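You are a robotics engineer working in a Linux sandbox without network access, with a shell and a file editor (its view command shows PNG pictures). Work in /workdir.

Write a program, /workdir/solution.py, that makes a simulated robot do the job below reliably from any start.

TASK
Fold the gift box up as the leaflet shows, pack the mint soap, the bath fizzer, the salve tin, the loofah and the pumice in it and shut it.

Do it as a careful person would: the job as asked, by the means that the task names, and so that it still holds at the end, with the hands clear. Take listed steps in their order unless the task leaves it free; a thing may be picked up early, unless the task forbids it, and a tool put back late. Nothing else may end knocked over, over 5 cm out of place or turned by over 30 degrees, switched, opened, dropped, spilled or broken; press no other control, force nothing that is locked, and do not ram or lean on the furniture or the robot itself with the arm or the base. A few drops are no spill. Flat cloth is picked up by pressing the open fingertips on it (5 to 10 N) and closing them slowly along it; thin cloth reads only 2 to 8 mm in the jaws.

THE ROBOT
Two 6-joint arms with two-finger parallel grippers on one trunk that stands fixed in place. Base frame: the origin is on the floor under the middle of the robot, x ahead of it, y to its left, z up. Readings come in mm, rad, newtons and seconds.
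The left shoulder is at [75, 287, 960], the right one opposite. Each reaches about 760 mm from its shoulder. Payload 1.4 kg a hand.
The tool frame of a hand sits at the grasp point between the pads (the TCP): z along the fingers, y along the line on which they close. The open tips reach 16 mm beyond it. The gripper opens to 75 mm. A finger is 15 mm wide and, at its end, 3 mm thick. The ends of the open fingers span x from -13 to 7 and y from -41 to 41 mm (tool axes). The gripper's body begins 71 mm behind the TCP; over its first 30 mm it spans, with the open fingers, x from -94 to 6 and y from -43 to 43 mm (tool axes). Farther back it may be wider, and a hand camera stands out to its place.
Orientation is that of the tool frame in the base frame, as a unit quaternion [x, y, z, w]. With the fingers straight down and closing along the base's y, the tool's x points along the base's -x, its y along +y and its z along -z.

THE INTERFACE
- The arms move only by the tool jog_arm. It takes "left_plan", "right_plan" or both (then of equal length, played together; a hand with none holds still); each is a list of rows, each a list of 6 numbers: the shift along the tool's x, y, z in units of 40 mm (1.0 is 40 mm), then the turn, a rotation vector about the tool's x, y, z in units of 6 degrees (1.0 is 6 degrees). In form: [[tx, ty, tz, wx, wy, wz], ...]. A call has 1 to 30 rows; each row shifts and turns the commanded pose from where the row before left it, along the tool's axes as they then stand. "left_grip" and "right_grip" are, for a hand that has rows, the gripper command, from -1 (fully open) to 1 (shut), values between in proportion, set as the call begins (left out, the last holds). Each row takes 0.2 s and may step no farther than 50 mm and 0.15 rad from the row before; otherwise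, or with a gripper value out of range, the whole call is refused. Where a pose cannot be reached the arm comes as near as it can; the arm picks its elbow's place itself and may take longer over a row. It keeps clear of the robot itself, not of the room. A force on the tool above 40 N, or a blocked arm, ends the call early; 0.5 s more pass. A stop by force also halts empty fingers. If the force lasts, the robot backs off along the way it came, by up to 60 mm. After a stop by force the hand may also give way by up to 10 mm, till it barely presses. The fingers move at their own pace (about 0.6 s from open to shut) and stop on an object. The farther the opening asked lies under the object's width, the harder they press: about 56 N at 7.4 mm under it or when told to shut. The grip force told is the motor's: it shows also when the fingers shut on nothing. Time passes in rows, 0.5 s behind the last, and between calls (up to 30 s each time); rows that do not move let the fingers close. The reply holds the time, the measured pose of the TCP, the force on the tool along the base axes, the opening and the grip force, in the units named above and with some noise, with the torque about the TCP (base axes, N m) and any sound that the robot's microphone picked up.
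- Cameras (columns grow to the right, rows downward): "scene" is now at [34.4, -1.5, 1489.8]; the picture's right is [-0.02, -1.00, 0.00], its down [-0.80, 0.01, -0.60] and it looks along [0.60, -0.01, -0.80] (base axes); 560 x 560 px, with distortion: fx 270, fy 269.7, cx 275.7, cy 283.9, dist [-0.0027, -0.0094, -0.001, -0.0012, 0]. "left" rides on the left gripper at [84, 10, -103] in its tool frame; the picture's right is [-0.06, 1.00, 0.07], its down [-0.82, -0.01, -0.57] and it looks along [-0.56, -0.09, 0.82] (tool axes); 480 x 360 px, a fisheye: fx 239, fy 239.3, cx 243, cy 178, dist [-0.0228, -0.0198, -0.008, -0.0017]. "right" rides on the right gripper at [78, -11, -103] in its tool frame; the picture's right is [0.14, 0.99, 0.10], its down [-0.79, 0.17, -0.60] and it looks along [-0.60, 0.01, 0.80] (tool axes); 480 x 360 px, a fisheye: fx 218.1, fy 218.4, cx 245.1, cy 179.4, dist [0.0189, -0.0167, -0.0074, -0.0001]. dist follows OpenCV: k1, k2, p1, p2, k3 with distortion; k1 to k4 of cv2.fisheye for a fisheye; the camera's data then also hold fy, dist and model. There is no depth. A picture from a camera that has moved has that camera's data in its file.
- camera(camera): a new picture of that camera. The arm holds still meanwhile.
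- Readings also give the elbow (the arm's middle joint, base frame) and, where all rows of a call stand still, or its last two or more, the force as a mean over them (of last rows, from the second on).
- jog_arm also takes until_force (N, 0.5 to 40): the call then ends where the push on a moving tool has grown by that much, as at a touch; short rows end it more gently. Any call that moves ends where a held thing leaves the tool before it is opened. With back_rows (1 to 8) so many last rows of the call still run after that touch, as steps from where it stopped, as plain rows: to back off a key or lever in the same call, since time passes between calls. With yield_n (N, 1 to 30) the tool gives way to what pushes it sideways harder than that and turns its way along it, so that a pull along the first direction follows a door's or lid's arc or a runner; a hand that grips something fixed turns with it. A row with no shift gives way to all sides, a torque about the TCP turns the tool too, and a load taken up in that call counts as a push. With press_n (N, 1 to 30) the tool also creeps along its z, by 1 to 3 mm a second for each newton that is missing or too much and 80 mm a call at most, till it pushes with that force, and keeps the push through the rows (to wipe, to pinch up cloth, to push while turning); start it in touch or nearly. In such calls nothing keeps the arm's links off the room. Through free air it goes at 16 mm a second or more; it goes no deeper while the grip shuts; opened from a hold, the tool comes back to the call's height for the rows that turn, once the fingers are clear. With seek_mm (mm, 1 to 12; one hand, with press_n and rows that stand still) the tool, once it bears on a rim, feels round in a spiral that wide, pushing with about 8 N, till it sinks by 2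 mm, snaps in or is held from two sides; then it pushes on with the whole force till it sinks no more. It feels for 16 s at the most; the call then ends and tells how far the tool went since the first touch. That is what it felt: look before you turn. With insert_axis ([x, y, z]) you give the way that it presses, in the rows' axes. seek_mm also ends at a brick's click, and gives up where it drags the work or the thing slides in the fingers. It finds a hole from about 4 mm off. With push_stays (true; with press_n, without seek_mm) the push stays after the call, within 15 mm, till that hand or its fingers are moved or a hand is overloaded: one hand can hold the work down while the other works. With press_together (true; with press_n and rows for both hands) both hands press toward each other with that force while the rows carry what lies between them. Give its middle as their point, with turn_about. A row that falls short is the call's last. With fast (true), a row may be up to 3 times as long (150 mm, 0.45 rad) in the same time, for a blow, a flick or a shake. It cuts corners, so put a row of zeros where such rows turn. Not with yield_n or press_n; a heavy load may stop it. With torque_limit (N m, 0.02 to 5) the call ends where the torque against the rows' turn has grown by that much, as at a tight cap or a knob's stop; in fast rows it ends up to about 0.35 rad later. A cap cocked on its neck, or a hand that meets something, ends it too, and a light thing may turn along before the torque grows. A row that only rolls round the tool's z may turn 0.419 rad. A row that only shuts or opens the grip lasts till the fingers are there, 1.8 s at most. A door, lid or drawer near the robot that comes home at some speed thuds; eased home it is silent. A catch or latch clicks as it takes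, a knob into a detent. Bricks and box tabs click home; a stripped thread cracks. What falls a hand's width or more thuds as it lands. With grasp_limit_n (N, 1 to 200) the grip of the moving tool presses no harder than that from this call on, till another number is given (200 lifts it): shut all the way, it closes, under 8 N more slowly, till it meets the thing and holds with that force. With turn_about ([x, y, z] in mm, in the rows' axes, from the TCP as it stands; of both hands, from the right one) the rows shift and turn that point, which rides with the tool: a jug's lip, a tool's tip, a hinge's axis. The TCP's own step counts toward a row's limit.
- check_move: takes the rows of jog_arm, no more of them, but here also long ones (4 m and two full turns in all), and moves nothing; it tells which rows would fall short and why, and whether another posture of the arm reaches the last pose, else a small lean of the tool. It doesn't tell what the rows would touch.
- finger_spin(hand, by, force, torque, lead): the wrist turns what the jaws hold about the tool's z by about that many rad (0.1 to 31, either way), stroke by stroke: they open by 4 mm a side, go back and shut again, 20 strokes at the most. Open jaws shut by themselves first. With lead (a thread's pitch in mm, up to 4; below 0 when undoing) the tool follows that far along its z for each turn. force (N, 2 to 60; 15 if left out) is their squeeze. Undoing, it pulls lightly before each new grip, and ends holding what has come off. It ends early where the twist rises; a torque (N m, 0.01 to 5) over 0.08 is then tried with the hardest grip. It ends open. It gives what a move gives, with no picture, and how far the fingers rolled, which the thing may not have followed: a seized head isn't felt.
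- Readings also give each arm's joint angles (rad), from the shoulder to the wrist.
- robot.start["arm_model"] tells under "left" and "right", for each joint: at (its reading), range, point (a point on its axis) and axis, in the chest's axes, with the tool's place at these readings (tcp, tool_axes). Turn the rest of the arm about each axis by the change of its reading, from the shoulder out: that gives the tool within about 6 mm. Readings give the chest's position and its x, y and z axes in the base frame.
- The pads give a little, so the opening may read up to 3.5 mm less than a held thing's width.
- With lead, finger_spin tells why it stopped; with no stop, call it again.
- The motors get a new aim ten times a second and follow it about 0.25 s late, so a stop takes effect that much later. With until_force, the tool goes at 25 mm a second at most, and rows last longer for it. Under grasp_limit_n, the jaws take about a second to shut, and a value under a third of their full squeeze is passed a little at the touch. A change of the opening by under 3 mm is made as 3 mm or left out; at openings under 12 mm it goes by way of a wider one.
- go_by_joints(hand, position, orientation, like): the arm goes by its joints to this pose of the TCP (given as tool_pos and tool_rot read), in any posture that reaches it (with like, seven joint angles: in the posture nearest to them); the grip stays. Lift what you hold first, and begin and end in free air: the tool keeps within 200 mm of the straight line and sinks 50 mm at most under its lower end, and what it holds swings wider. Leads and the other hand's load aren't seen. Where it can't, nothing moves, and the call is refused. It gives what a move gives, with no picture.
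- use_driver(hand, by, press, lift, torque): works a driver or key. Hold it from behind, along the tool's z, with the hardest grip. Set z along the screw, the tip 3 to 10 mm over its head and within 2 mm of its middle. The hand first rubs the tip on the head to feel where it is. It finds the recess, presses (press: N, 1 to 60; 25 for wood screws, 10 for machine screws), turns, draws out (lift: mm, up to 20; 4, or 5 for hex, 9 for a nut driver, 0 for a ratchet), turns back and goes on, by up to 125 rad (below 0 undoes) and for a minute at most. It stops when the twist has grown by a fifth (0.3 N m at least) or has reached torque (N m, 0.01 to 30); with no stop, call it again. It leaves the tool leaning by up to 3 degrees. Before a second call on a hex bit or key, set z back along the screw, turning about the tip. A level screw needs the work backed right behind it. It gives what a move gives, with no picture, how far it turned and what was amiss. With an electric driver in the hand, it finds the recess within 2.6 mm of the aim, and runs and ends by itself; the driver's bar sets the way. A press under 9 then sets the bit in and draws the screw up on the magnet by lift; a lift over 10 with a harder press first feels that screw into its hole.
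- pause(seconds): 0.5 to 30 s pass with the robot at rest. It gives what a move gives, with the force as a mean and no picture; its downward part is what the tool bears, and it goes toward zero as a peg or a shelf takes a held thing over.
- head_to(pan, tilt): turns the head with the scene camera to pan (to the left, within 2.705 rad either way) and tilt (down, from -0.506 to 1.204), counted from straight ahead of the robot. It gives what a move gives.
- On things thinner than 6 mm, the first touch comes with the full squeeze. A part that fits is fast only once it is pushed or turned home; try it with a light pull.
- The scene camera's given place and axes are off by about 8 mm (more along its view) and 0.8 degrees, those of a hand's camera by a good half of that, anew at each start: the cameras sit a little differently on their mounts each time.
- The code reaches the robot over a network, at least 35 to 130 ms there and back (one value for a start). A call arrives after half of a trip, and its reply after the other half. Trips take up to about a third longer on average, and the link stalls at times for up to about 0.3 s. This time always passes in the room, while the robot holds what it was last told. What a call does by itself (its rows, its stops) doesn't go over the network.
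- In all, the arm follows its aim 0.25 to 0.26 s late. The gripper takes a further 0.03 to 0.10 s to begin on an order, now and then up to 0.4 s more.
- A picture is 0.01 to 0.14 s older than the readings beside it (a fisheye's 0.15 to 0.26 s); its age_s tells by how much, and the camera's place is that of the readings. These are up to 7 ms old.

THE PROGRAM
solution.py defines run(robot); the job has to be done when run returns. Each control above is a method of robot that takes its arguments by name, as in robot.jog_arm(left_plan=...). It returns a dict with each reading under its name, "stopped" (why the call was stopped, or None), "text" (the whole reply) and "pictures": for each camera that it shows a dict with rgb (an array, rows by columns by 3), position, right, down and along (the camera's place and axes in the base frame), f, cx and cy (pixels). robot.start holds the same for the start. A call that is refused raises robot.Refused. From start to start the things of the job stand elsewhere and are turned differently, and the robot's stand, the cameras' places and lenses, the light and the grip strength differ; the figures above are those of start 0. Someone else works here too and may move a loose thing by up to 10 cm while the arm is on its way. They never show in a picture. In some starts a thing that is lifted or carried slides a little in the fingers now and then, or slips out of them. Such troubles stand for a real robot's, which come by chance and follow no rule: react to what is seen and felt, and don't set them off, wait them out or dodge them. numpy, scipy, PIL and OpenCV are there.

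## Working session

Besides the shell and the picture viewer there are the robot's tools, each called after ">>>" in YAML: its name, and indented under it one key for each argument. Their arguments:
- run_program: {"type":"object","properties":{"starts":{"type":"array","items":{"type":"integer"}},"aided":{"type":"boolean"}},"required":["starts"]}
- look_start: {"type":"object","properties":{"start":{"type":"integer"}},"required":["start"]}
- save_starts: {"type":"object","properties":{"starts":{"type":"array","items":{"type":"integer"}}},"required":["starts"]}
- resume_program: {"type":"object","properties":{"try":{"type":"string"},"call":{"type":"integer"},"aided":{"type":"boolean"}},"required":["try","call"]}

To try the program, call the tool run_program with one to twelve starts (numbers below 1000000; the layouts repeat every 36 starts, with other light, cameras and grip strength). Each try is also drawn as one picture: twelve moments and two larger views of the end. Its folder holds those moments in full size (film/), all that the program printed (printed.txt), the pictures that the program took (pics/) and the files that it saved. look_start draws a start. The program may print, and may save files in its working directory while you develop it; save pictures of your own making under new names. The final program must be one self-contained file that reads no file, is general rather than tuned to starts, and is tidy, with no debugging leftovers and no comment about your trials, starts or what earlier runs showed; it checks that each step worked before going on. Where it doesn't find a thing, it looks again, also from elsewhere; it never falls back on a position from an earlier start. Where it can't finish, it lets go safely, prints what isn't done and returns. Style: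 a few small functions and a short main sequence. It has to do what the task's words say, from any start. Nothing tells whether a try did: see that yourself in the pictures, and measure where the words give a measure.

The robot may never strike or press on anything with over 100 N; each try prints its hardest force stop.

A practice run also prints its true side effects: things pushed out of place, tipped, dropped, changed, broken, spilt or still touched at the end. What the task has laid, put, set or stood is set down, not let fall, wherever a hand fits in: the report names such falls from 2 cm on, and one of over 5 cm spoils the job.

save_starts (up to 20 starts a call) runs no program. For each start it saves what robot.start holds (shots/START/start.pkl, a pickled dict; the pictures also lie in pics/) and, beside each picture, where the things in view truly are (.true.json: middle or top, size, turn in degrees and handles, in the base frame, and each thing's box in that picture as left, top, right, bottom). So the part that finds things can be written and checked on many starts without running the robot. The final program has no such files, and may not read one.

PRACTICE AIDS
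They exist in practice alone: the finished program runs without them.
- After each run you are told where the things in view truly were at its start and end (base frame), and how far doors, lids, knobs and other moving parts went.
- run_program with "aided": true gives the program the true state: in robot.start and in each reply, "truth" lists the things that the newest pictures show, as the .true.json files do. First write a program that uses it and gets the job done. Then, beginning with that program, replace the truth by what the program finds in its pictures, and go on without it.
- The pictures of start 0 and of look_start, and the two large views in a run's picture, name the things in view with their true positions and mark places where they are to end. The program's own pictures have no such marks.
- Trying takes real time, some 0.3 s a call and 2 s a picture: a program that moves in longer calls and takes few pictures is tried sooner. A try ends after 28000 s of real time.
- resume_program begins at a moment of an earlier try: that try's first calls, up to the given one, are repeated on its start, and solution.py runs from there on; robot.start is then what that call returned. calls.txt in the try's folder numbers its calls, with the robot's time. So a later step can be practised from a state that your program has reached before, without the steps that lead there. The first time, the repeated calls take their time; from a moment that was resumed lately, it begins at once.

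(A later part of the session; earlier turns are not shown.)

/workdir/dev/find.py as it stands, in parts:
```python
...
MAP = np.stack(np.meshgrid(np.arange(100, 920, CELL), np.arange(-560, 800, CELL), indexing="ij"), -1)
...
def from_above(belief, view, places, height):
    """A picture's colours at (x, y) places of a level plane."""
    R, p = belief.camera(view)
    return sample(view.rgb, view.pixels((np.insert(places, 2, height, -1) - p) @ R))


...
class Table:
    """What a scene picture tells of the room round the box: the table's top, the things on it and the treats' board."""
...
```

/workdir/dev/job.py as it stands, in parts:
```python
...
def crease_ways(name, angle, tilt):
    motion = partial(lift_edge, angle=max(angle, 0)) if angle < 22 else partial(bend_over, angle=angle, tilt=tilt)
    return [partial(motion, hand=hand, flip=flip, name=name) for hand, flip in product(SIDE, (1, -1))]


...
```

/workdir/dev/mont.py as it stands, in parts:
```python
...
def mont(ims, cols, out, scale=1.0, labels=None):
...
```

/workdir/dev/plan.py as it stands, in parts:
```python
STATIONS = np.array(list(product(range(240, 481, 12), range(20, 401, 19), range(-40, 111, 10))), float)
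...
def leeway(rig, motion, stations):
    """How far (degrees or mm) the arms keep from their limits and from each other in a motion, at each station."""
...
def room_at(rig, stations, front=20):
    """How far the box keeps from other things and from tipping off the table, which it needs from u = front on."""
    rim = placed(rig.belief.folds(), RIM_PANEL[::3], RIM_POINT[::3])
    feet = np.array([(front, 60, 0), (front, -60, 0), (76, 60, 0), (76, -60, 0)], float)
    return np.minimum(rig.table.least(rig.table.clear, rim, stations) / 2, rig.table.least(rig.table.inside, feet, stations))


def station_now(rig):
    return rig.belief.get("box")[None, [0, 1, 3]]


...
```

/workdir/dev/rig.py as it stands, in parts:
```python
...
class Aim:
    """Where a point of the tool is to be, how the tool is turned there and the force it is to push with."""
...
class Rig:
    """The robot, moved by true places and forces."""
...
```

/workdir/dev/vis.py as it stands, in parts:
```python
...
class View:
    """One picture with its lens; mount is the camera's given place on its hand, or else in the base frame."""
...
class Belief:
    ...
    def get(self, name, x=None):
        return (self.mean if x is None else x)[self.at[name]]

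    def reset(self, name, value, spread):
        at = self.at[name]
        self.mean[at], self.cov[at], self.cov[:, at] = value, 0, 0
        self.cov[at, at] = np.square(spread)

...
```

```bash
cd /workdir; cat dev/plan.py dev/job.py
```

```text
STATIONS = np.array(list(product(range(240, 481, 12), range(20, 401, 19), range(-40, 111, 10))), float)
ENOUGH, AMPLE = 6.0, 20.0


class Rehearsal:
    """Stands in for the rig and only notes where a motion takes the hands."""

    def __init__(self, motion):
        self.scenes = [{}]
        motion(self)

    def go(self, hand, *aims, **_):
        for aim in aims:
            self.scenes.append({**self.scenes[-1], hand: aim})

    def approach(self, hand, aim, *_):
        self.go(hand, aim)

    def park(self, hand):
        self.scenes.append({other: aim for other, aim in self.scenes[-1].items() if other != hand})

    def __getattr__(self, _):
        return lambda *_, **__: None

    travel = go


def leeway(rig, motion, stations):
    """How far (degrees or mm) the arms keep from their limits and from each other in a motion, at each station."""
    R, p = station_frames(stations, rig.belief.get("box")[2])
    least, scenes = np.full(len(stations), AMPLE), Rehearsal(motion).scenes
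    for before, scene in zip(scenes, scenes[1:]):
        alive = np.nonzero(least > 0)[0]
        for hand, aim in scene.items():
            if aim is not before.get(hand):
                least[alive] = np.minimum(least[alive], slack(hand, *aim.pose(R[alive], p[alive])))
    for scene in scenes:
        alive = np.nonzero(least > 0)[0]
        if len(scene) == 2 and len(alive):
            arms = [arm_balls(hand, *aim.pose(R[alive], p[alive])) for hand, aim in scene.items()]
            least[alive] = np.minimum(least[alive], gap(*arms))
    return least


def room_at(rig, stations, front=20):
    """How far the box keeps from other things and from tipping off the table, which it needs from u = front on."""
    rim = placed(rig.belief.folds(), RIM_PANEL[::3], RIM_POINT[::3])
    feet = np.array([(front, 60, 0), (front, -60, 0), (76, 60, 0), (76, -60, 0)], float)
    return np.minimum(rig.table.least(rig.table.clear, rim, stations) / 2, rig.table.least(rig.table.inside, feet, stations))


def station_now(rig):
    return rig.belief.get("box")[None, [0, 1, 3]]


def wall_grip(side, flip, ahead, u=10, height=29):
    """An aim that has a standing side wall between the fingers."""
    return Aim((u, 96.5 * SIDE[side], height), turn("y", -ahead) @ hand_turn(90 - 90 * flip))


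def take_wall(rig, hand, grip, angle=90):
    """Close a hand on a side wall."""
    above = grip.shifted(0, np.sign(grip.place[1]) * 40 * cos(angle), 0)
    rig.approach(hand, above.shifted(0, 0, 110 - grip.place[2]), 38)
    rig.go(hand, above.shifted(0, 0, 60 - grip.place[2]))
    rig.settle(hand, 3)
    rig.go(hand, above)
    rig.grip(hand, SHUT, 45)
    rig.check(hand, 1.0, 5.0)


def leave_wall(rig, hand, grip, folds=None):
    rig.grip(hand, 30)
    rig.go(hand, grip.shifted(0, 0, 110 - grip.place[2]))
    rig.review(hand, 6, {("left" if grip.place[1] > 0 else "right") + " side": (88, 4), **(folds or {})})


def carries(rig, start, ends):
    """For each end station the leeway of the best way to carry the box there from a start, and that (hand, side, grip)."""
    legs = [start + share * (ends - start) for share in np.linspace(0.2, 1, 5)]
    passable = np.min([room_at(rig, leg) for leg in legs], 0) >= min(room_at(rig, start)[0], 3)
    best, ways = np.zeros(len(ends)), np.full(len(ends), None)
    for hand, side, flip, ahead in product(SIDE, SIDE, (1, -1), (0, 15, -15, 30, -30)):
        grip = wall_grip(side, flip, ahead)

        def holding(rig):
            rig.go(hand, grip, grip.shifted(0, 0, 80))

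        at_start = leeway(rig, holding, start)[0]
        if rig.belief.folds()[side + " side"] > 55 and at_start > 0:
            score = np.min([leeway(rig, holding, leg) for leg in legs], 0).clip(max=at_start) * passable
            for k in np.nonzero(score > best + 1)[0]:
                best[k], ways[k] = score[k], (hand, side, grip)
    return best, ways


def carry(rig, hand, side, grip, station):
    """Lift the box a little by a side wall and set it down at a station."""
    rig.park(OTHER[hand])
    take_wall(rig, hand, grip, rig.belief.folds()[side + " side"])
    height, way = rig.belief.get("box")[2], np.linspace(station_now(rig)[0], station, 6)
    rig.go(hand, *[grip.shifted(0, 0, 6).within(*frame) for frame in zip(*station_frames(way, height))], frame=BASE, speed=120)
    rig.belief.mean[rig.belief.at["box"]] = np.insert(station, 2, height)
    rig.go(hand, grip)
    leave_wall(rig, hand, grip)


def bring_box(rig, steps, front):
    """Carry the box toward where the first step, and as many as may be of the next ones, can be done."""
    stations = STATIONS[room_at(rig, STATIONS, front) > 3]
    least, score = room_at(rig, stations, front).clip(max=AMPLE), np.zeros(len(stations))
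    for ways in steps:
        alive = np.nonzero(least > 3)[0]
        if len(alive):
            least[alive] = np.minimum(least[alive], np.max([leeway(rig, way, stations[alive]) for way in ways], 0) - 4)
        score += np.where(least > 3, least, 0) * (3 if ways is steps[0] else 1)
    direct, ways = carries(rig, station_now(rig), STATIONS)
    for target in stations[score > 0][np.argsort(-score[score > 0] + 0.002 * np.linalg.norm(
            (stations[score > 0] - station_now(rig)) * (1, 1, 3), axis=1))][:40]:
        both = np.where((STATIONS == target).all(1), direct, 0)
        if both.max() < ENOUGH:
            both = np.minimum(direct, carries(rig, target[None], STATIONS)[0])
        if both.max() > 1:
            return carry(rig, *ways[both.argmax()], STATIONS[both.argmax()])
    raise Unfinished("there is no room to work on the box")


def perform(rig, ways, *later, front=-20):
    """Do a step in the best of its ways, moving the box first if none is within reach; tells whether it ran through."""
    try:
        for _ in range(4):
            scores = [leeway(rig, way, station_now(rig))[0] - 0.01 * k for k, way in enumerate(ways)]
            if max(scores) >= ENOUGH and room_at(rig, station_now(rig), front)[0] > 0:
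                way = ways[np.argmax(scores)]
                rig.park(OTHER[next(iter(next(filter(None, Rehearsal(way).scenes))))])
                way(rig)
                return True
            bring_box(rig, [ways, *later], front)
    except Stopped:
        recover(rig)
    return False


def recover(rig):
    """Let go, take the hands out of the way and find the box again."""
    rig.let_go()
    for hand in SIDE:
        rig.park(hand)
    find_box(rig.belief, rig.picture("scene"), rig.belief.get("box")[3] + np.arange(-60, 61, 3))


HINGES = {"left side": ((0, 96.5), (0, 1), 49.5), "right side": ((0, -96.5), (0, -1), 49.5),
          "left wing": ((205, 91.5), (0, 1), 40.8), "right wing": ((205, -91.5), (0, -1), 40.8),
          "flap": ((268.5, 0), (1, 0), 40.5)}
SETTING_TIME = 10


def astride(name, flip, inset, tilt, opening=OPEN, press=0, lift=0, share=0):
    """An aim across a hinge, tilted inward about the inner fingertip, which stands so far inside the hinge."""
    hinge, out = (vec(*part, 0) for part in HINGES[name][:2])
    down = vec(0, 0, -1)
    R = turn(np.cross(down, out), tilt) @ np.array([np.cross(flip * out, down), flip * out, down]).T
    along = vec(0, flip * share, 0)
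    return Aim(hinge - inset * out + (0, 0, CARD + lift) + R @ along, R, press * down, TIP + along - (0, flip * (opening / 2 + 3), 0))


def lift_edge(rig, hand, flip, name, angle):
    """Start a crease: one finger holds the card down, the other catches the panel's edge, and the hand tilts."""
    width = HINGES[name][2]
    at, share = partial(astride, name, flip, 73 - width * cos(angle)), 12 * (angle < 6)
    rig.approach(hand, at(-2.3, lift=70))
    rig.go(hand, at(-2.3, lift=6 + width * sin(angle)))
    rig.settle(hand)
    rig.go(hand, at(-2.3), at(-2.3, press=24, share=share), speed=60)
    rig.go(hand, at(-2.3, 70, 24, share=share), grip=50, grasp_limit_n=17)
    rig.go(hand, at(30, 56, 24))
    rig.go(hand, at(33, press=8), grip=OPEN, speed=80)
    rig.go(hand, at(0, press=3), at(0), at(0, lift=70))
    rig.review(hand, 8, {name: (15 + angle, 12)})


def bend_over(rig, hand, flip, name, angle, tilt):
    """Pinch a raised panel and hold it bent beyond the upright, since card springs back."""
    at, slant = partial(astride, name, flip, 5), np.interp(angle, (45, 75), (-15, 0))
    rig.approach(hand, at(-2.3, lift=70))
    rig.go(hand, at(-2.3, lift=12 + 50 * sin(angle)).shifted(*-vec(*HINGES[name][1], 0) * (15 + slant)))
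    rig.settle(hand)
    rig.go(hand, at(slant / 2, 56, lift=7).shifted(*-vec(*HINGES[name][1], 0) * (15 + slant)), grip=56)
    rig.go(hand, at(slant, 30, lift=8), at(slant, 3, lift=2), at(slant, 3, 3, 2), grip=SHUT, grasp_limit_n=40)
    rig.grip(hand, SHUT, 40)
    rig.go(hand, at(0, 3, 5), at(tilt, 3, 6))
    rig.pause(SETTING_TIME)
    rig.go(hand, at(0, 3, 3), at(0, 3))
    rig.grip(hand, 30)
    rig.go(hand, at(0, 3, lift=70))
    rig.review(hand, 12, {name: (0.58 * (90 + tilt), 12)})


def crease_ways(name, angle, tilt):
    motion = partial(lift_edge, angle=max(angle, 0)) if angle < 22 else partial(bend_over, angle=angle, tilt=tilt)
    return [partial(motion, hand=hand, flip=flip, name=name) for hand, flip in product(SIDE, (1, -1))]


def crease(rig, name, least, tilt, later=(), front=-20):
    """Work on a panel until it stands at least so far up by itself."""
    for _ in range(9):
        angle = rig.belief.folds()[name]
        if angle >= least:
            return
        perform(rig, crease_ways(name, angle, tilt + 3 * (angle > 70)), crease_ways(name, 30, tilt), *later, front=front)
    raise Unfinished(f"the {name} does not stay up")


def hold_down(rig, hand, spot):
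    """Pin the box to the table with shut fingertips."""
    rig.park(OTHER[hand])
    rig.approach(hand, spot.shifted(0, 0, 90), SHUT)
    rig.go(hand, spot.shifted(0, 0, 17), spot, Aim(spot.place, spot.R, (0, 0, -18)))


def let_up(rig, hand, spot):
    rig.go(hand, spot, spot.shifted(*(vec(0, 0, 50) - 50 * spot.R[:, 2])))
    rig.park(hand)


def spot(u, v, *orientation):
    return Aim((u, v, CARD), hand_turn(*orientation))


def turn_ear(rig, hand, held, side, end, passes):
    """Pinch an ear and turn it in beyond the square, in passes (flip, from, to) that the wrist can make."""
    s, e = SIDE[side], 1 if end == "back" else -1

    def at(flip, angle, lead=0, lift=0):
        yaw = 90 - 90 * e * flip - s * e * (angle + lead)
        return Aim((e * (73.2 + 38 * cos(angle)), s * (96.5 - 38 * sin(angle)), 28 + lift), hand_turn(yaw))

    hold_down(rig, OTHER[hand], held)
    for flip, start, most in passes:
        rest = min(0.56 * most, 85)
        rig.approach(hand, at(flip, start, 30, 55), 44)
        rig.go(hand, at(flip, start, 30, 28))
        rig.settle(hand, 3)
        rig.go(hand, at(flip, start, 30))
        rig.go(hand, at(flip, start + 30), grip=12, speed=30)
        rig.grip(hand, SHUT, 25)
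        rig.go(hand, *[at(flip, angle) for angle in np.linspace(start + 30, most, 6)[1:]])
        rig.pause(SETTING_TIME if most > 120 else 2)
        rig.go(hand, *[at(flip, angle) for angle in np.linspace(most, rest, 4)[1:]])
        rig.grip(hand, 24)
        rig.go(hand, at(flip, rest, lift=55))
        rig.review(hand, 5, {f"{side} {end} ear": (rest, 10), side + " side": (89, 3)})
    rig.park(hand)
    let_up(rig, OTHER[hand], held)


def ear_ways(side, end, angle):
    s = SIDE[side]
    holds = [("right", spot(-10, -10 * s, 10, 10, 35)), ("left", spot(-10, -10 * s, -10, 10, -35)),
             ("right", spot(-160, -50 * s, 0, 35)), ("right", spot(-160, -50 * s, 45, 35)), ("right", spot(-160, -60, 90, 35)),
             ("right", spot(200, -110, 20, 35)), ("right", spot(200, -110, 60, 35))]
    plans = [[(flip, angle, 150)] for flip in (1, -1)]
    plans += [[(flip, angle, 100), (-flip, 56, 150)] for flip in (1, -1) if angle < 40]
    return [partial(turn_ear, hand=OTHER[holder], held=held, side=side, end=end, passes=passes)
            for passes in plans for holder, held in holds]


def pitched(aim, u, degrees, lift):
    """An aim as it lies when the box is tipped about its floor's edge at u."""
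    R, edge = turn("y", degrees), vec(u, 0, 0)
    return aim.within(R, edge - R @ edge + (0, 0, lift))


def tip_over(rig, hand, grip, name, degrees, lift, seconds):
    """Start the front or back wall's crease by tipping the box over it, against the table."""
    u = np.sign(degrees) * 76.5
    take_wall(rig, hand, grip)
    rig.go(hand, pitched(grip, u, degrees / 2, lift / 2), pitched(grip, u, degrees, lift))
    rig.pause(seconds)
    rig.go(hand, pitched(grip, u, degrees / 2, lift / 2), grip)
    leave_wall(rig, hand, grip, {name: (20, 8)})


def tip_ways(name):
    u, height, leans, degrees, lift, seconds = (-35, 12, (-18, -8, -28), -48, 8, 4) if name == "front" else (10, 20, (38, 28), 66, 1, 8)
    return [partial(tip_over, hand=hand, grip=wall_grip(side, 1, lean, u, height), name=name, degrees=degrees, lift=lift, seconds=seconds)
            for hand, side, lean in product(SIDE, SIDE, leans)]


def roll_front(rig, hand, held, flip):
    """Raise the front wall, roll the inner wall over the ears and press its tabs home."""
    def fork(finger, u, w, tilt, opening, push=0, press=0, lean=8):
        across = finger * opening / 2 + 2 * (finger > 0)
        return Aim((u, 45 * flip, w), hand_turn(-90 * flip, lean, flip * tilt), (push, 0, -press), TIP + (0, flip * across, 0))

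    outer, inner, middle = (partial(fork, finger) for finger in (-1, 1, 0))
    hold_down(rig, OTHER[hand], held)
    rig.travel(hand, outer(-150, 110, 0, OPEN).shifted(0, 140 * flip, 0), grip=OPEN)
    rig.approach(hand, outer(-181, 110, 0, OPEN))
    rig.go(hand, outer(-181, 14, 2, OPEN))
    rig.go(hand, outer(-168, 22, 10, OPEN, 2), outer(-148, 42, 20, OPEN, 3), outer(-118, 56, 22, OPEN, 3), speed=80)
    rig.go(hand, outer(-98, 65, 15, 50, 2), outer(-80, 68, 12, 50, 2.5), grip=50)
    rig.pause(3)
    rig.go(hand, outer(-135, 52, 15, 50), outer(-160, 75, 5, 50), outer(-160, 115, 0, 50))
    rig.go(hand, inner(-155, 115, 0, 0), inner(-155, 62, 0, 0), grip=SHUT)
    rig.go(hand, inner(-135, 68, 10, 0, 1), speed=80)
    rig.go(hand, inner(-105, 83, 18, 42, 2), inner(-75, 88, 25, 42, 3), inner(-55, 82, 30, 42, 6, 3),
           inner(-42, 68, 30, 42, 3, 6), inner(-40, 53, 20, 42, 0, 7), speed=80, grip=42)
    rig.go(hand, outer(-82, 30, 8, 42, 0, 8), outer(-81, 18, 3, 42, 0, 6), speed=80)
    rig.grip(hand, 27)
    rig.go(hand, outer(-80, 8, 0, 27, 1, 6))
    rig.go(hand, middle(-72, 8, 1, 0))
    rig.grip(hand, SHUT)
    let_up(rig, OTHER[hand], held)
    rig.grip(hand, SHUT, 9)
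    rig.go(hand, middle(-73.2, 11, 0, 0, 0, 8, 0), middle(-73.2, 11, 0, 0, 0, 8, -21))
    rig.go(hand, middle(-73.2, 9, 0, 0, 0, 14, -22))
    rig.go(hand, middle(-73.2, 11, 0, 0, 0, 0, -21))
    rig.grip(hand, 30)
    rig.go(hand, middle(-73.2, 110, 0, 0))
    rig.review(hand, 8, {name: (90, 1) for name in FOLDS if "front" in name or "side" in name or name in ("top", "inner")})


def roll_ways():
    return [partial(roll_front, hand=hand, flip=flip, held=held) for hand, flip in product(SIDE, (1, -1))
            for held in (spot(25, -10 * flip, 30 * flip, 15, 33 * flip), spot(25, -10 * flip, 0, 10, 35 * flip),
                         spot(10, -10 * flip, -90 * SIDE[hand], 10, -32 * SIDE[hand]))]


def shut_lid(rig, hand, flip, back):
    """One hand forks the front wall, as a stop and as a shoehorn for the flap; the other brings the lid over."""
    s, helper = SIDE[hand], OTHER[hand]

    def horn(tilt, opening, press=0, lift=0, out=0):
        return Aim((-68.5 - out, -10 * flip, 52.5 + lift), turn("y", -tilt) @ hand_turn(-90 * flip, 3), (0, 0, -press),
                   (0, flip * opening / 2, 7))

    def on_lid(back, lid, push=0, press=0):
        (R, t), lean = panel_frames({"back": back, "lid": lid})["lid"], hand_turn(-90 * s, 10, -22 * s)
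        if back + lid < 65:
            return Aim(R @ vec(270, 0, 0) + t, lean, (-push, 0, 0), (0, -4 * s, -2))
        return Aim(R @ vec(250, 0, 0) + t, lean, R @ vec(0, 0, push) - (0, 0, press), (0, -2 * s, 16))

    rig.approach(helper, horn(45, 30, lift=70), 30)
    rig.go(helper, horn(45, 30, lift=25))
    rig.settle(helper)
    rig.go(helper, horn(45, 30), horn(45, 30, 4))
    rig.go(helper, horn(45, 22, 5), grip=22)
    rig.travel(hand, on_lid(back, 0).shifted(35, 0, 70), grip=SHUT)
    rig.resync(hand)
    rig.go(hand, on_lid(back, 0).shifted(35, 0, 0))
    rig.go(hand, *[on_lid(angle, 0, 3) for angle in np.linspace(back + 5, 60, 3)], speed=80)
    rig.go(hand, on_lid(75, 0, 2), on_lid(90, 0, 1.5), on_lid(90, 12, 1.5), speed=80)
    rig.go(hand, *[on_lid(88, angle, 1, 0.5) for angle in (30, 42, 52)], speed=60)
    rig.go(hand, on_lid(87, 62, 1, 1), on_lid(87, 70, 1, 1), speed=60)
    rig.go(helper, horn(32, 22, 5), horn(20, 22, 5), speed=60)
    rig.go(hand, on_lid(87, 77, 2, 2), on_lid(87, 84, 2, 2), speed=50)
    rig.go(helper, horn(25, 22), horn(25, 22, lift=30, out=16), speed=60)
    rig.go(helper, horn(25, 22, lift=70, out=70))
    rig.go(hand, on_lid(90, 90, 0, 4), on_lid(90, 90, 0, 12), speed=50)
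    rig.pause(SETTING_TIME)
    rig.go(hand, on_lid(90, 90), on_lid(90, 90).shifted(0, 0, 130))
    rig.review(helper, 15, {"back": (88, 2), "lid": (90, 15), "flap": (86, 3)})


def shut_ways(back=20):
    return [partial(shut_lid, hand=hand, flip=flip, back=back) for hand, flip in product(SIDE, (1, -1))]


def survey(rig):
    """Find the blank and the free room round it, and learn the arms' and cameras' errors from looks at it."""
    rig.move({hand: [PARK[hand]] for hand in SIDE}, frame=BASE)
    rig.note(rig.robot.head_to(pan=0.2, tilt=1.1))
    rig.belief.reset("box", (390, 150, 740, 0), (10, 10, 8, 2))
    view = rig.picture("scene")
    if find_box(rig.belief, view, range(-150, 210, 3)) < 0.5:
        raise Unfinished("the box's blank was not found")
    for hand in SIDE:
        calibrate(rig, hand)
    rig.table = Table(rig.belief, view)


def calibrate(rig, hand):
    s, (_, middle) = SIDE[hand], rig.belief.box()
    toward = (middle - SHOULDER[hand]) * (1, 1, 0)
    near = middle - unit(toward) * max(np.linalg.norm(toward) - 480, 0)
    for x, y, z, *orientation in ((-10, 0, 130, -20, 0, 0), (0, 40, 70, -80, 10, 0), (0, 70, 70, 0, 5, -30)):
        place = vec(max(near[0], 330), *near[1:]) + (x, s * y, z)
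        rig.travel(hand, Aim(place, hand_turn(*vec(*orientation) * (s, 1, s))), BASE, speed=220)
        rig.look(hand)
    rig.park(hand)
```

```bash
cd /workdir; cat dev/dbg.py dev/e1.py dev/mk.py dev/off.py dev/L dev/P dev/F dev/feas.py
```

```text
import zlib, traceback, pickle, copy, base64, time
np.set_printoptions(precision=1,suppress=True,linewidth=200)
SHORT={'front wall':'front','wall top':'top','inner wall':'inner','back wall':'back','lid flap':'flap','left lid wing':'left wing','right lid wing':'right wing'}
ABBR=lambda k:''.join(w[0] for w in k.split()) if ' ' in k else k
class Spy:
    def __init__(s,robot): s.r=robot; s.Refused=robot.Refused; s.T={}; s.cur={}; s.n=0; s.snd=[]; s.start=s.note(robot.start)
    def note(s,r):
        s.cur={t['name']:t for t in r.get('truth',[])}; s.T.update(s.cur)
        for k,v in r.items():
            if 'out of reach' in k or (k=='stopped' and v): say('  !!',s.n,k,v)
            if 'sound' in k or 'hear' in k: say('  ~~',s.n,k,v)
        return r
    def __getattr__(s,k):
        def f(**kw):
            r=getattr(s.r,k)(**kw); s.n+=1; return s.note(r)
        return f
LOG=[]; DES=[15]; LAST={}
def say(*a):
    with open('log.txt','a') as f: print(*a,file=f)
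def tfolds(T):
    return {SHORT.get(k[9:],k[9:]):t['now'] for k,t in T.items() if 'now' in t}
def tbox(rig):
    b=rig.robot.cur.get('gift box')
    if not b: return ''
    R,p=rig.belief.box(); d=np.round(R.T@(vec(*b['centre'])-p-vec(0,0,1.5))).astype(int)
    return f"{d} {((b['yaw']+90-rig.belief.get('box')[3]+180)%360-180) if 'yaw' in b else 99:.1f}"+(f" tilt{b['tilt']}" if b.get('tilt') else '')
def newbox(rig):
    t=tbox(rig); o=LAST.get('box'); LAST['box']=t or o; return '' if t==o else t
def sh(rig,h=None,tag=''):
    R,p=rig.belief.box(); o=[]
    for h in ([h] if h else SIDE):
        o+=[h[0],np.round(R.T@(rig.aim[h].place-p)).astype(int),np.round(rig.where(h)).astype(int),'F',np.round(R.T@rig.reading[h+'_ft_force']).astype(int),f'w{rig.opening(h):.0f}','L',np.round(np.degrees(np.arcsin((R.T@rig.belief.tool(h,rig.joints(h))[1])[:2,2]))).astype(int)]
    o+=[f'DESYNC{h[0]}{d:.0f}' for h in SIDE for d in [np.linalg.norm(rig.felt_command(h)[0]-rig.command[h][0])] if d>DES[0]]
    g=gap(*[arm_balls(h,*rig.read_pose(h)) for h in SIDE]); o+=[f'gap{g:.0f}'] if g<25 else []
    say(rig.robot.n,tag,*o,'|',newbox(rig),' '.join(f'{ABBR(k)}={v:.1f}' if abs(v)<10 else f'{ABBR(k)}={v:.0f}' for k,v in sorted(tfolds(rig.robot.cur).items()) if abs(v-LAST.get(k,0))>.7)); LAST.update({k:v for k,v in tfolds(rig.robot.cur).items() if abs(v-LAST.get(k,0))>.7})
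_see=Belief.see_box; _pic=Rig.picture; _move=Rig.move
RIG=[]; VERB=[1]
def picture(rig,cam):
    v=_pic(rig,cam); LOG.append(dict(n=rig.robot.n,name=cam,pic=v.lens,tool=rig.read_pose(cam) if cam in SIDE else None,before=(rig.belief.mean.copy(),rig.belief.cov.copy()),truth=dict(rig.robot.cur),q={h:rig.joints(h) for h in SIDE},w={h:rig.opening(h) for h in SIDE})); return v
def see_box(b,view,*a,**k):
    LOG[-1]['before']=(b.mean.copy(),b.cov.copy()); t=time.process_time()
    r=_see(b,view,*a,**k); LOG[-1]['after']=b.mean.copy(); tf=tfolds(RIG[0].robot.cur)
    say(RIG[0].robot.n,'see',view.name,f'#{len(LOG)-1} {r:.2f} {time.process_time()-t:.1f}s',b.get('box'),'err',tbox(RIG[0]),' '.join(f"{ABBR(k)}={v:.0f}"+(f"/{tf[k]:.0f}" if k in tf else '') for k,v in b.folds().items() if abs(v)>1 or abs(tf.get(k,0))>2))
    return r
def move(rig,paths,*a,**k):
    r=_move(rig,paths,*a,**k)
    if VERB[0]: sh(rig,list(paths)[0] if len(paths)==1 else None)
    return r
Belief.see_box=see_box; Rig.picture=picture; Rig.move=move
MARKS={}
def mark(rig,name):
    rig.reading=rig.robot.pause(seconds=0.5)
    MARKS[name]=copy.deepcopy(dict({k:v for k,v in rig.__dict__.items() if k not in('robot','reading','belief','aim','table')},table=rig.table and {k:np.asarray(v).clip(-999,255).astype(np.uint8) if k!='board' else v for k,v in rig.table.__dict__.items()},n=rig.robot.n,T=rig.robot.T,belief=rig.belief.__dict__,aim={h:a.__dict__ for h,a in rig.aim.items()}))
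    say('== mark',name,rig.robot.n,f"t={rig.reading['time_s']:.0f}")
def begin(robot):
    rig=Rig(Spy(robot)); RIG[:]=[rig]
    if RESUME:
        m=pickle.loads(zlib.decompress(base64.b64decode(RESUME))); rig.robot.n=m.pop('n'); rig.robot.T=m.pop('T'); rig.belief.__dict__.update(m.pop('belief')); rig.aim={h:Aim(**a) for h,a in m.pop('aim').items()}; t=m.pop('table'); rig.table=Table.__new__(Table); rig.table.__dict__.update({k:v.astype(float) for k,v in (t or {}).items()}); rig.__dict__.update(m)
    return rig
def run(robot):
    rig=begin(robot)
    try: main(rig)
    except Exception: say(traceback.format_exc()[-700:])
    finally:
        pickle.dump(LOG,open('log.pkl','wb')); pickle.dump(MARKS,open('marks.pkl','wb'))
def cheat(rig,off=(1.5,-2.3,-0.55)):
    b=rig.robot.cur['gift box']; x=rig.belief.get('box'); R,p=rig.belief.box()
    c=vec(*b['centre'])-R@vec(off[0],off[1],0)
    rig.belief.mean[rig.belief.at['box']]=[c[0],c[1],x[2],b['yaw']+90-off[2]]
def wait(rig,s,h=None):
    rig.reading=rig.robot.pause(seconds=s); sh(rig,h,f'wait{s}')
CHEAT=[0]
_look=Rig.look; _perform=perform; _carry=carry; _pause=Rig.pause; _recover=recover
def truth_in(rig):
    if CHEAT[0]:
        if 'gift box' in rig.robot.cur: cheat(rig,LAST.setdefault('off',(0,0,0)))
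        for k,a in tfolds(rig.robot.T).items(): rig.belief.reset(k,a,0)
def look(rig,cam,*a):
    r=_look(rig,cam,*a) if not CHEAT[0] else rig.picture(cam) and True
    truth_in(rig); return r
def recover(rig):
    say('RECOVER'); _recover(rig); truth_in(rig)
def carry(rig,hand,side,grip,station):
    say(rig.robot.n,'carry',hand,side,station_now(rig)[0],'->',station); v=VERB[0]; VERB[0]=0; _carry(rig,hand,side,grip,station); VERB[0]=v
def told(way):
    def f(rig):
        if isinstance(rig,Rig): say(rig.robot.n,'DO',way.func.__name__,*[np.round(v.place[:2]).astype(int) if isinstance(v,Aim) else round(v) if isinstance(v,float) else np.round(v).astype(int).tolist() if isinstance(v,list) else v for v in way.keywords.values()],'@',np.round(station_now(rig)[0]).astype(int))
        way(rig)
        if isinstance(rig,Rig): say('     ->',changes(rig))
    return f
def changes(rig):
    d={k:v for k,v in sorted(tfolds(rig.robot.T).items()) if abs(v-LAST.get(k,0))>1}; LAST.update(d); return ' '.join(f'{ABBR(k)}={v:.0f}' for k,v in d.items())
def perform(rig,ways,*a,**k): return _perform(rig,[told(w) for w in ways],*a,**k)
def pause(rig,s):
    _pause(rig,s)
    if s>1: say('     held',changes(rig))
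Rig.look=look; Rig.pause=pause
def main(rig):
    order=[None,'survey','sides','ears','tip','roll','wings','flap','back','shut']; at=lambda n:order.index(STAGE)<order.index(n)
    VERB[0]=0; DES[0]=80
    if at('survey'):
        survey(rig); b=rig.robot.T['gift box']; R,p=rig.belief.box(); d=R.T@(vec(*b['centre'])-p)
        rig.off=(d[0],d[1],b['yaw']+90-rig.belief.get('box')[3]); mark(rig,'survey')
    CHEAT[0]=1; LAST['off']=rig.off
    if at('sides'):
        crease(rig,'left side',55,40)
        for s in SIDE: crease(rig,s+' side',87,65,[crease_ways('right side',30,65)])
        mark(rig,'sides')
    if at('ears'):
        E=list(product(SIDE,('back','front')))
        for k,(s,e) in enumerate(E):
            perform(rig,ear_ways(s,e,rig.belief.folds()[f'{s} {e} ear']),*[ear_ways(*x,-20) for x in E[k+1:]])
        mark(rig,'ears')
import zlib,sys,pickle,base64,glob,os
exp=sys.argv[1]; res='None'; st='None'
if len(sys.argv)>2:
    run=glob.glob(f'/workdir/runs/{int(sys.argv[2].split("_")[0]):03d}_start{sys.argv[2].split("_")[1] if "_" in sys.argv[2] else "*"}')[0]; m=pickle.load(open(run+'/marks.pkl','rb'))[sys.argv[3]]
    res=repr(base64.b64encode(zlib.compress(pickle.dumps(m)))); st=repr(sys.argv[3]); print(os.path.basename(run),'call',m['n'])
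parts=[p for p in ('kin','vis','find','rig','plan','job','pack','dbg') if os.path.exists(f'/workdir/dev/{p}.py')]
open('/workdir/solution.py','w').write(''.join(open(f'/workdir/dev/{p}.py').read() for p in parts)+f'RESUME={res}\nSTAGE={st}\n'+open(f'/workdir/dev/{exp}.py').read())
import sys,pickle,json,glob,copy; sys.path.insert(0,'/workdir/dev')
for _f in ('kin','vis','rig'): exec(open(f'/workdir/dev/{_f}.py').read())
np.set_printoptions(precision=1,suppress=True,linewidth=200)
O=hand_turn
class Fake:
    def __init__(s):
        s.start=pickle.load(open('/workdir/shots/27/start.pkl','rb'))
def load(run,name):
    rig=Rig(Fake()); m=pickle.load(open(glob.glob(f'/workdir/runs/{run:03d}_*')[0]+'/marks.pkl','rb'))[name]
    m.pop('n');m.pop('T'); rig.belief.__dict__.update(m.pop('belief')); rig.aim={h:Aim(**a) for h,a in m.pop('aim').items()}; rig.__dict__.update(m); return rig
def pts(hand,p,R):
    q=joints_for(hand,p,R); s=SIDE[hand]; sw=turn('z',-s*np.degrees(q[0])); b=vec(60,300*s,960)
    e=vec(20+264*np.sin(q[1]),0,264*np.cos(q[1])); f=q[1]+q[2]-FOREARM_BEND
    j4=e+FOREARM*vec(np.sin(f),0,np.cos(f))
    return dict(q=np.degrees(q),elbow=b+sw@e,j4=b+sw@j4,j5=p-R@vec(44,0,166.3))
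def desc(R):
    z=R[:,2]; return f'z{np.round(z,2)} x{np.round(R[:,0],2)}'
#!/bin/bash
cat $(ls -d /workdir/runs/* | tail -1)/log.txt | sed 's/  */ /g; s/\[ /[/g; s/ \]/]/g'
#!/usr/bin/env python3
import cv2,glob,sys,os
sys.path.insert(0,'/workdir/dev')
from mont import mont
run=sorted(glob.glob('/workdir/runs/*'))[-1] if sys.argv[1]=='-' else glob.glob(f'/workdir/runs/*{sys.argv[1]}*')[-1]
f=sorted(glob.glob(run+'/pics/*.png')); ix=[int(a) for a in sys.argv[2:]]
if not ix: print([(i,os.path.basename(x)[:-4]) for i,x in enumerate(f)]); sys.exit()
im=[cv2.imread(f[i]) for i in ix]
mont([cv2.resize(i[170:350,160:400],(480,360),interpolation=cv2.INTER_CUBIC) if i.shape[0]==560 else i for i in im],min(3,len(ix)) if len(ix)!=4 else 2,'/tmp/a.png',1,[os.path.basename(f[i]) for i in ix])
#!/usr/bin/env python3
import cv2,glob,sys,os
sys.path.insert(0,'/workdir/dev')
from mont import mont
run=sorted(glob.glob('/workdir/runs/*'))[-1] if sys.argv[1]=='-' else glob.glob(f'/workdir/runs/*{sys.argv[1]}*')[-1]
f=sorted(glob.glob(run+'/film/*')); ix=[int(a) for a in sys.argv[2:]]
print([os.path.basename(x)[:-4] for x in f])
im=[cv2.imread(f[i]) for i in ix]; h,w=im[0].shape[:2]
mont([i[int(h*.17):int(h*.62),int(w*.28):int(w*.68)] for i in im],min(3,len(ix)),'/tmp/a.png',1.8,[os.path.basename(f[i]) for i in ix])
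import sys; sys.path.insert(0,'/workdir/dev')
for p in ('kin','vis','rig'): exec(open(f'/workdir/dev/{p}.py').read())
np.set_printoptions(precision=0,suppress=True,linewidth=200)
O=hand_turn
XS,YS=np.arange(220,521,10),np.arange(-60,441,10)
def grid(hand,aims,h):
    X,Y=np.meshgrid(XS,YS,indexing='ij'); P=np.stack([X,Y,0*X+740],-1); T=turn('z',h)
    return np.min([slack(hand,P+T@(a.place-a.R@a.point),np.broadcast_to(T@a.R,X.shape+(3,3))) for a in aims],0)
def sheet(rows,hs=(-40,-20,0,20,40,60,80,100),out='/tmp/a.png'):
    from mont import mont
    ims=[];lab=[]
    for name,f in rows.items():
        for h in hs:
            g=f(h); g=g if isinstance(g,list) else [g]; im=np.zeros(g[0].shape+(3,),np.uint8)
            for c,a in zip((1,2,0),g): im[...,c]=np.where(a>8,120+np.clip(a-8,0,15)*9,0)
            im=cv2.resize(im[::-1,::-1],None,fx=4,fy=4,interpolation=cv2.INTER_NEAREST)
            for x in (300,400,500): im[(520-x)*4//10+2,::3]=160
            for y in (0,100,200,300,400): im[::3,(440-y)*4//10+2]=160
            im[0]=255; im[:,0]=255; ims.append(im); lab.append(f'{name} {h}')
    mont(ims,len(hs),out,1,lab)
```

```bash
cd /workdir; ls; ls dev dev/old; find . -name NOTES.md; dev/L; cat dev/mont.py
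```

```text
NOTES.md
__pycache__
dev
pics
runs
shots
solution.py
start0
tmp
dev:
F
L
P
dbg.py
e1.py
feas.py
find.py
job.py
kin.py
mk.py
mont.py
off.py
old
plan.py
rig.py
tops.py
vis.py

dev/old:
cal0.py
cal1.py
dbg.py
dv.py
e1.py
e10.py
e11.py
e12.py
e13.py
e14.py
e15.py
e16.py
e17.py
e18.py
e2.py
e3.py
e4.py
e5.py
e6.py
e7.py
e8.py
e9.py
ex.py
fit0.py
geo.py
kin.py
lib0.py
outline.py
rig.py
tips.py
vis.py
vis_old.py
./NOTES.md
4 see scene #0 0.96 0.0s [362. 127.8 734.7 7.1] err [5 -8 -3] -1.1 
7 see left #1 0.98 0.1s [364.5 121.8 732.1 6.8] err [3 -2 -1] -0.8 
10 see left #2 0.96 0.0s [364.3 120.9 732.4 6.8] err [4 -1 -1] -0.8 
13 see left #3 0.99 0.0s [364.3 122. 732.3 6.7] err [3 -2 -1] -0.7 
17 see right #4 0.96 0.0s [365.7 123.6 732.6 6.8] err [2 -4 -1] -0.8 
20 see right #5 0.98 0.1s [365.3 123.5 732.4 6.7] err [2 -4 -1] -0.7 
23 see right #6 0.96 0.0s [365.3 123.4 731.9 6.7] err [2 -4 0] -0.7 
== mark survey 25 t=40
25 DO lift_edge 0 left 1 left side @ [365 123 7]
 -> ls=15
38 DO lift_edge 15 left 1 left side @ [365 124 7]
 -> ls=27
51 DO bend_over 27 40 left 1 left side @ [368 115 8]
 held ls=128
 -> ls=75
ilt + 3 * (angle > 70)), crease_ways(name, 30, tilt), *later, front=front)
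 ~~~~~~~^^^^^^^^^^^^^^^^^^^^^^^^^^^^^^^^^^^^^^^^^^^^^^^^^^^^^^^^^^^^^^^^^^^^^^^^^^^^^^^^^^^^^^^^^^^^^^^^^^^^^^^^^^
 File "solution.py", line 1250, in perform
 def perform(rig,ways,*a,**k): return _perform(rig,[told(w) for w in ways],*a,**k)
 ~~~~~~~~^^^^^^^^^^^^^^^^^^^^^^^^^^^^^^^^^^^^
 File "solution.py", line 902, in perform
 bring_box(rig, [ways, *later], front)
 ~~~~~~~~~^^^^^^^^^^^^^^^^^^^^^^^^^^^^
 File "solution.py", line 889, in bring_box
 raise Unfinished("there is no room to work on the box")
<run_path>.Unfinished: there is no room to work on the box

import sys, cv2, numpy as np
def mont(ims, cols, out, scale=1.0, labels=None):
    ims=[cv2.imread(i) if isinstance(i,str) else i for i in ims]
    if scale!=1: ims=[cv2.resize(i,None,fx=scale,fy=scale,interpolation=cv2.INTER_CUBIC if scale>1 else cv2.INTER_AREA) for i in ims]
    h=max(i.shape[0] for i in ims); w=max(i.shape[1] for i in ims)
    rows=(len(ims)+cols-1)//cols
    M=np.zeros((rows*h,cols*w,3),np.uint8)
    for k,i in enumerate(ims):
        y,x=(k//cols)*h,(k%cols)*w
        M[y:y+i.shape[0],x:x+i.shape[1]]=i
        if labels: cv2.putText(M,str(labels[k]),(x+4,y+14),0,0.45,(0,255,255),1)
    cv2.imwrite(out,M)
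if __name__=='__main__':
    import os
    mont(sys.argv[4:],int(sys.argv[2]),sys.argv[1],float(sys.argv[3]),[os.path.basename(s) for s in sys.argv[4:]])
```

```bash
cd /workdir; cat > dev/off.py <<'E'
import sys,pickle,json,glob,copy,os; sys.path.insert(0,'/workdir/dev')
for _f in ('kin','vis','find','rig','plan','job','pack'):
    if os.path.exists(f'/workdir/dev/{_f}.py'): exec(compile(open(f'/workdir/dev/{_f}.py').read(),f'/workdir/dev/{_f}.py','exec'))
np.set_printoptions(precision=1,suppress=True,linewidth=200)
from mont import mont
O=hand_turn
class Fake:
    def __init__(s):
        s.start=pickle.load(open('/workdir/shots/27/start.pkl','rb'))
def rundir(run): return glob.glob(f'/workdir/runs/{run:03d}_*')[0]
def load(run,name):
    rig=Rig(Fake()); m=pickle.load(open(rundir(run)+'/marks.pkl','rb'))[name]
    m.pop('n');m.pop('T'); rig.belief.__dict__.update(m.pop('belief')); rig.aim={h:Aim(**a) for h,a in m.pop('aim').items()}
    t=m.pop('table'); rig.table=Table.__new__(Table); rig.table.__dict__.update({k:v.astype(float) for k,v in (t or {}).items()})
    rig.__dict__.update(m); return rig
def logs(run): return pickle.load(open(rundir(run)+'/log.pkl','rb'))
def view_of(e): return View(e['name'],e['pic'],e['tool'])
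E
cat > /tmp/t.py <<'E'
exec(open('/workdir/dev/off.py').read())
rig=load(77,'survey'); L=logs(77); v=view_of(L[0])
col=from_above(rig.belief,v,MAP,rig.belief.get('box')[2])
T=Table(rig.belief,v); print(T.board)
f=lambda a:np.ascontiguousarray(a[::-1,::-1])
g=lambda a:f(cv2.cvtColor(np.clip(a*3,0,255).astype(np.uint8),cv2.COLOR_GRAY2BGR))
mont([f(col[...,::-1].astype(np.uint8)),g(T.inside),g(T.clear)],3,'/tmp/a.png',1.4)
rig.belief.reset('left side',75,0)
print((room_at(rig,STATIONS,-20)>3).sum(), room_at(rig,station_now(rig),-20))
print([leeway(rig,w,station_now(rig)) for w in crease_ways('left side',75,68)])
print([(leeway(rig,w,STATIONS)>7).sum() for w in crease_ways('left side',75,68)])
print([(leeway(rig,w,STATIONS)>7).sum() for w in crease_ways('right side',75,68)])
E
python3 /tmp/t.py
```

```text
[ 364. -200.   69.]
570 [11.]
[array([-15.]), array([-45.3]), array([-80.5]), array([-54.7])]
[np.int64(1371), np.int64(0), np.int64(0), np.int64(0)]
[np.int64(294), np.int64(1824), np.int64(0), np.int64(47)]
```

View /tmp/a.png

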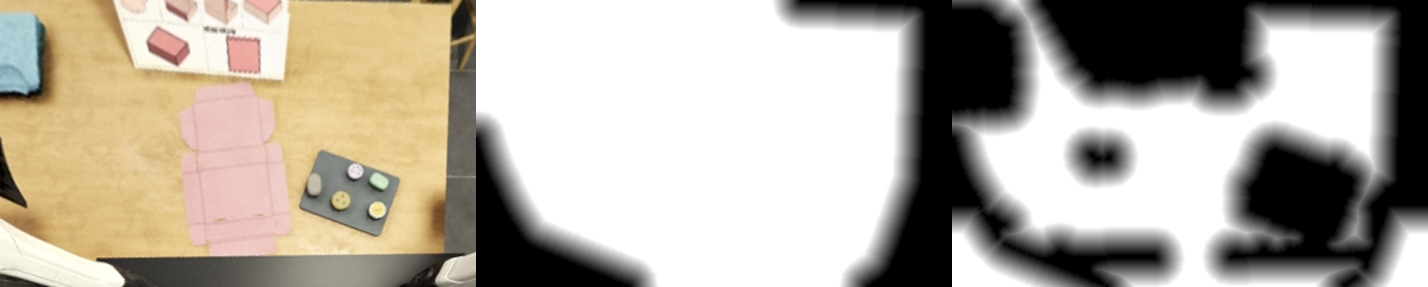

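```bash
cd /workdir; cat dev/tops.py; python3 dev/tops.py; python3 -c "
import cv2; print(cv2.imread('/tmp/a.png').shape)"
```

```text
exec(open('/workdir/dev/off.py').read())
from mont import mont
ims=[]
for s in range(36):
    st=pickle.load(open(f'/workdir/shots/{s}/start.pkl','rb')); v=View('scene',st['pictures']['scene'])
    X,Y=np.meshgrid(np.arange(900,130,-3.5),np.arange(700,-450,-3.5),indexing='ij')
    P=np.stack([X,Y,0*X+740],-1); im=sample(v.rgb,v.pixels((P-v.mount[1])@v.mount[0]))[...,::-1].astype(np.uint8).copy()
    for box,c in (((390,165,0),(0,255,0)),):
        for _,_,_,o in PANELS.values():
            p=np.array([(*a,0) for a in o])@turn('z',box[2]).T+vec(box[0],box[1],0)
        o=np.array([(-182,-98),(-132,-146),(246,-132),(309,-75),(309,75),(246,132),(-132,146),(-182,98)])+box[:2]
        cv2.polylines(im,[np.c_[(700-o[:,1])/3.5,(900-o[:,0])/3.5].astype(np.int32)],True,c,1)
    ims.append(im)
mont(ims,6,'/tmp/a.png',1,[str(s) for s in range(36)])
(1320, 1974, 3)
```

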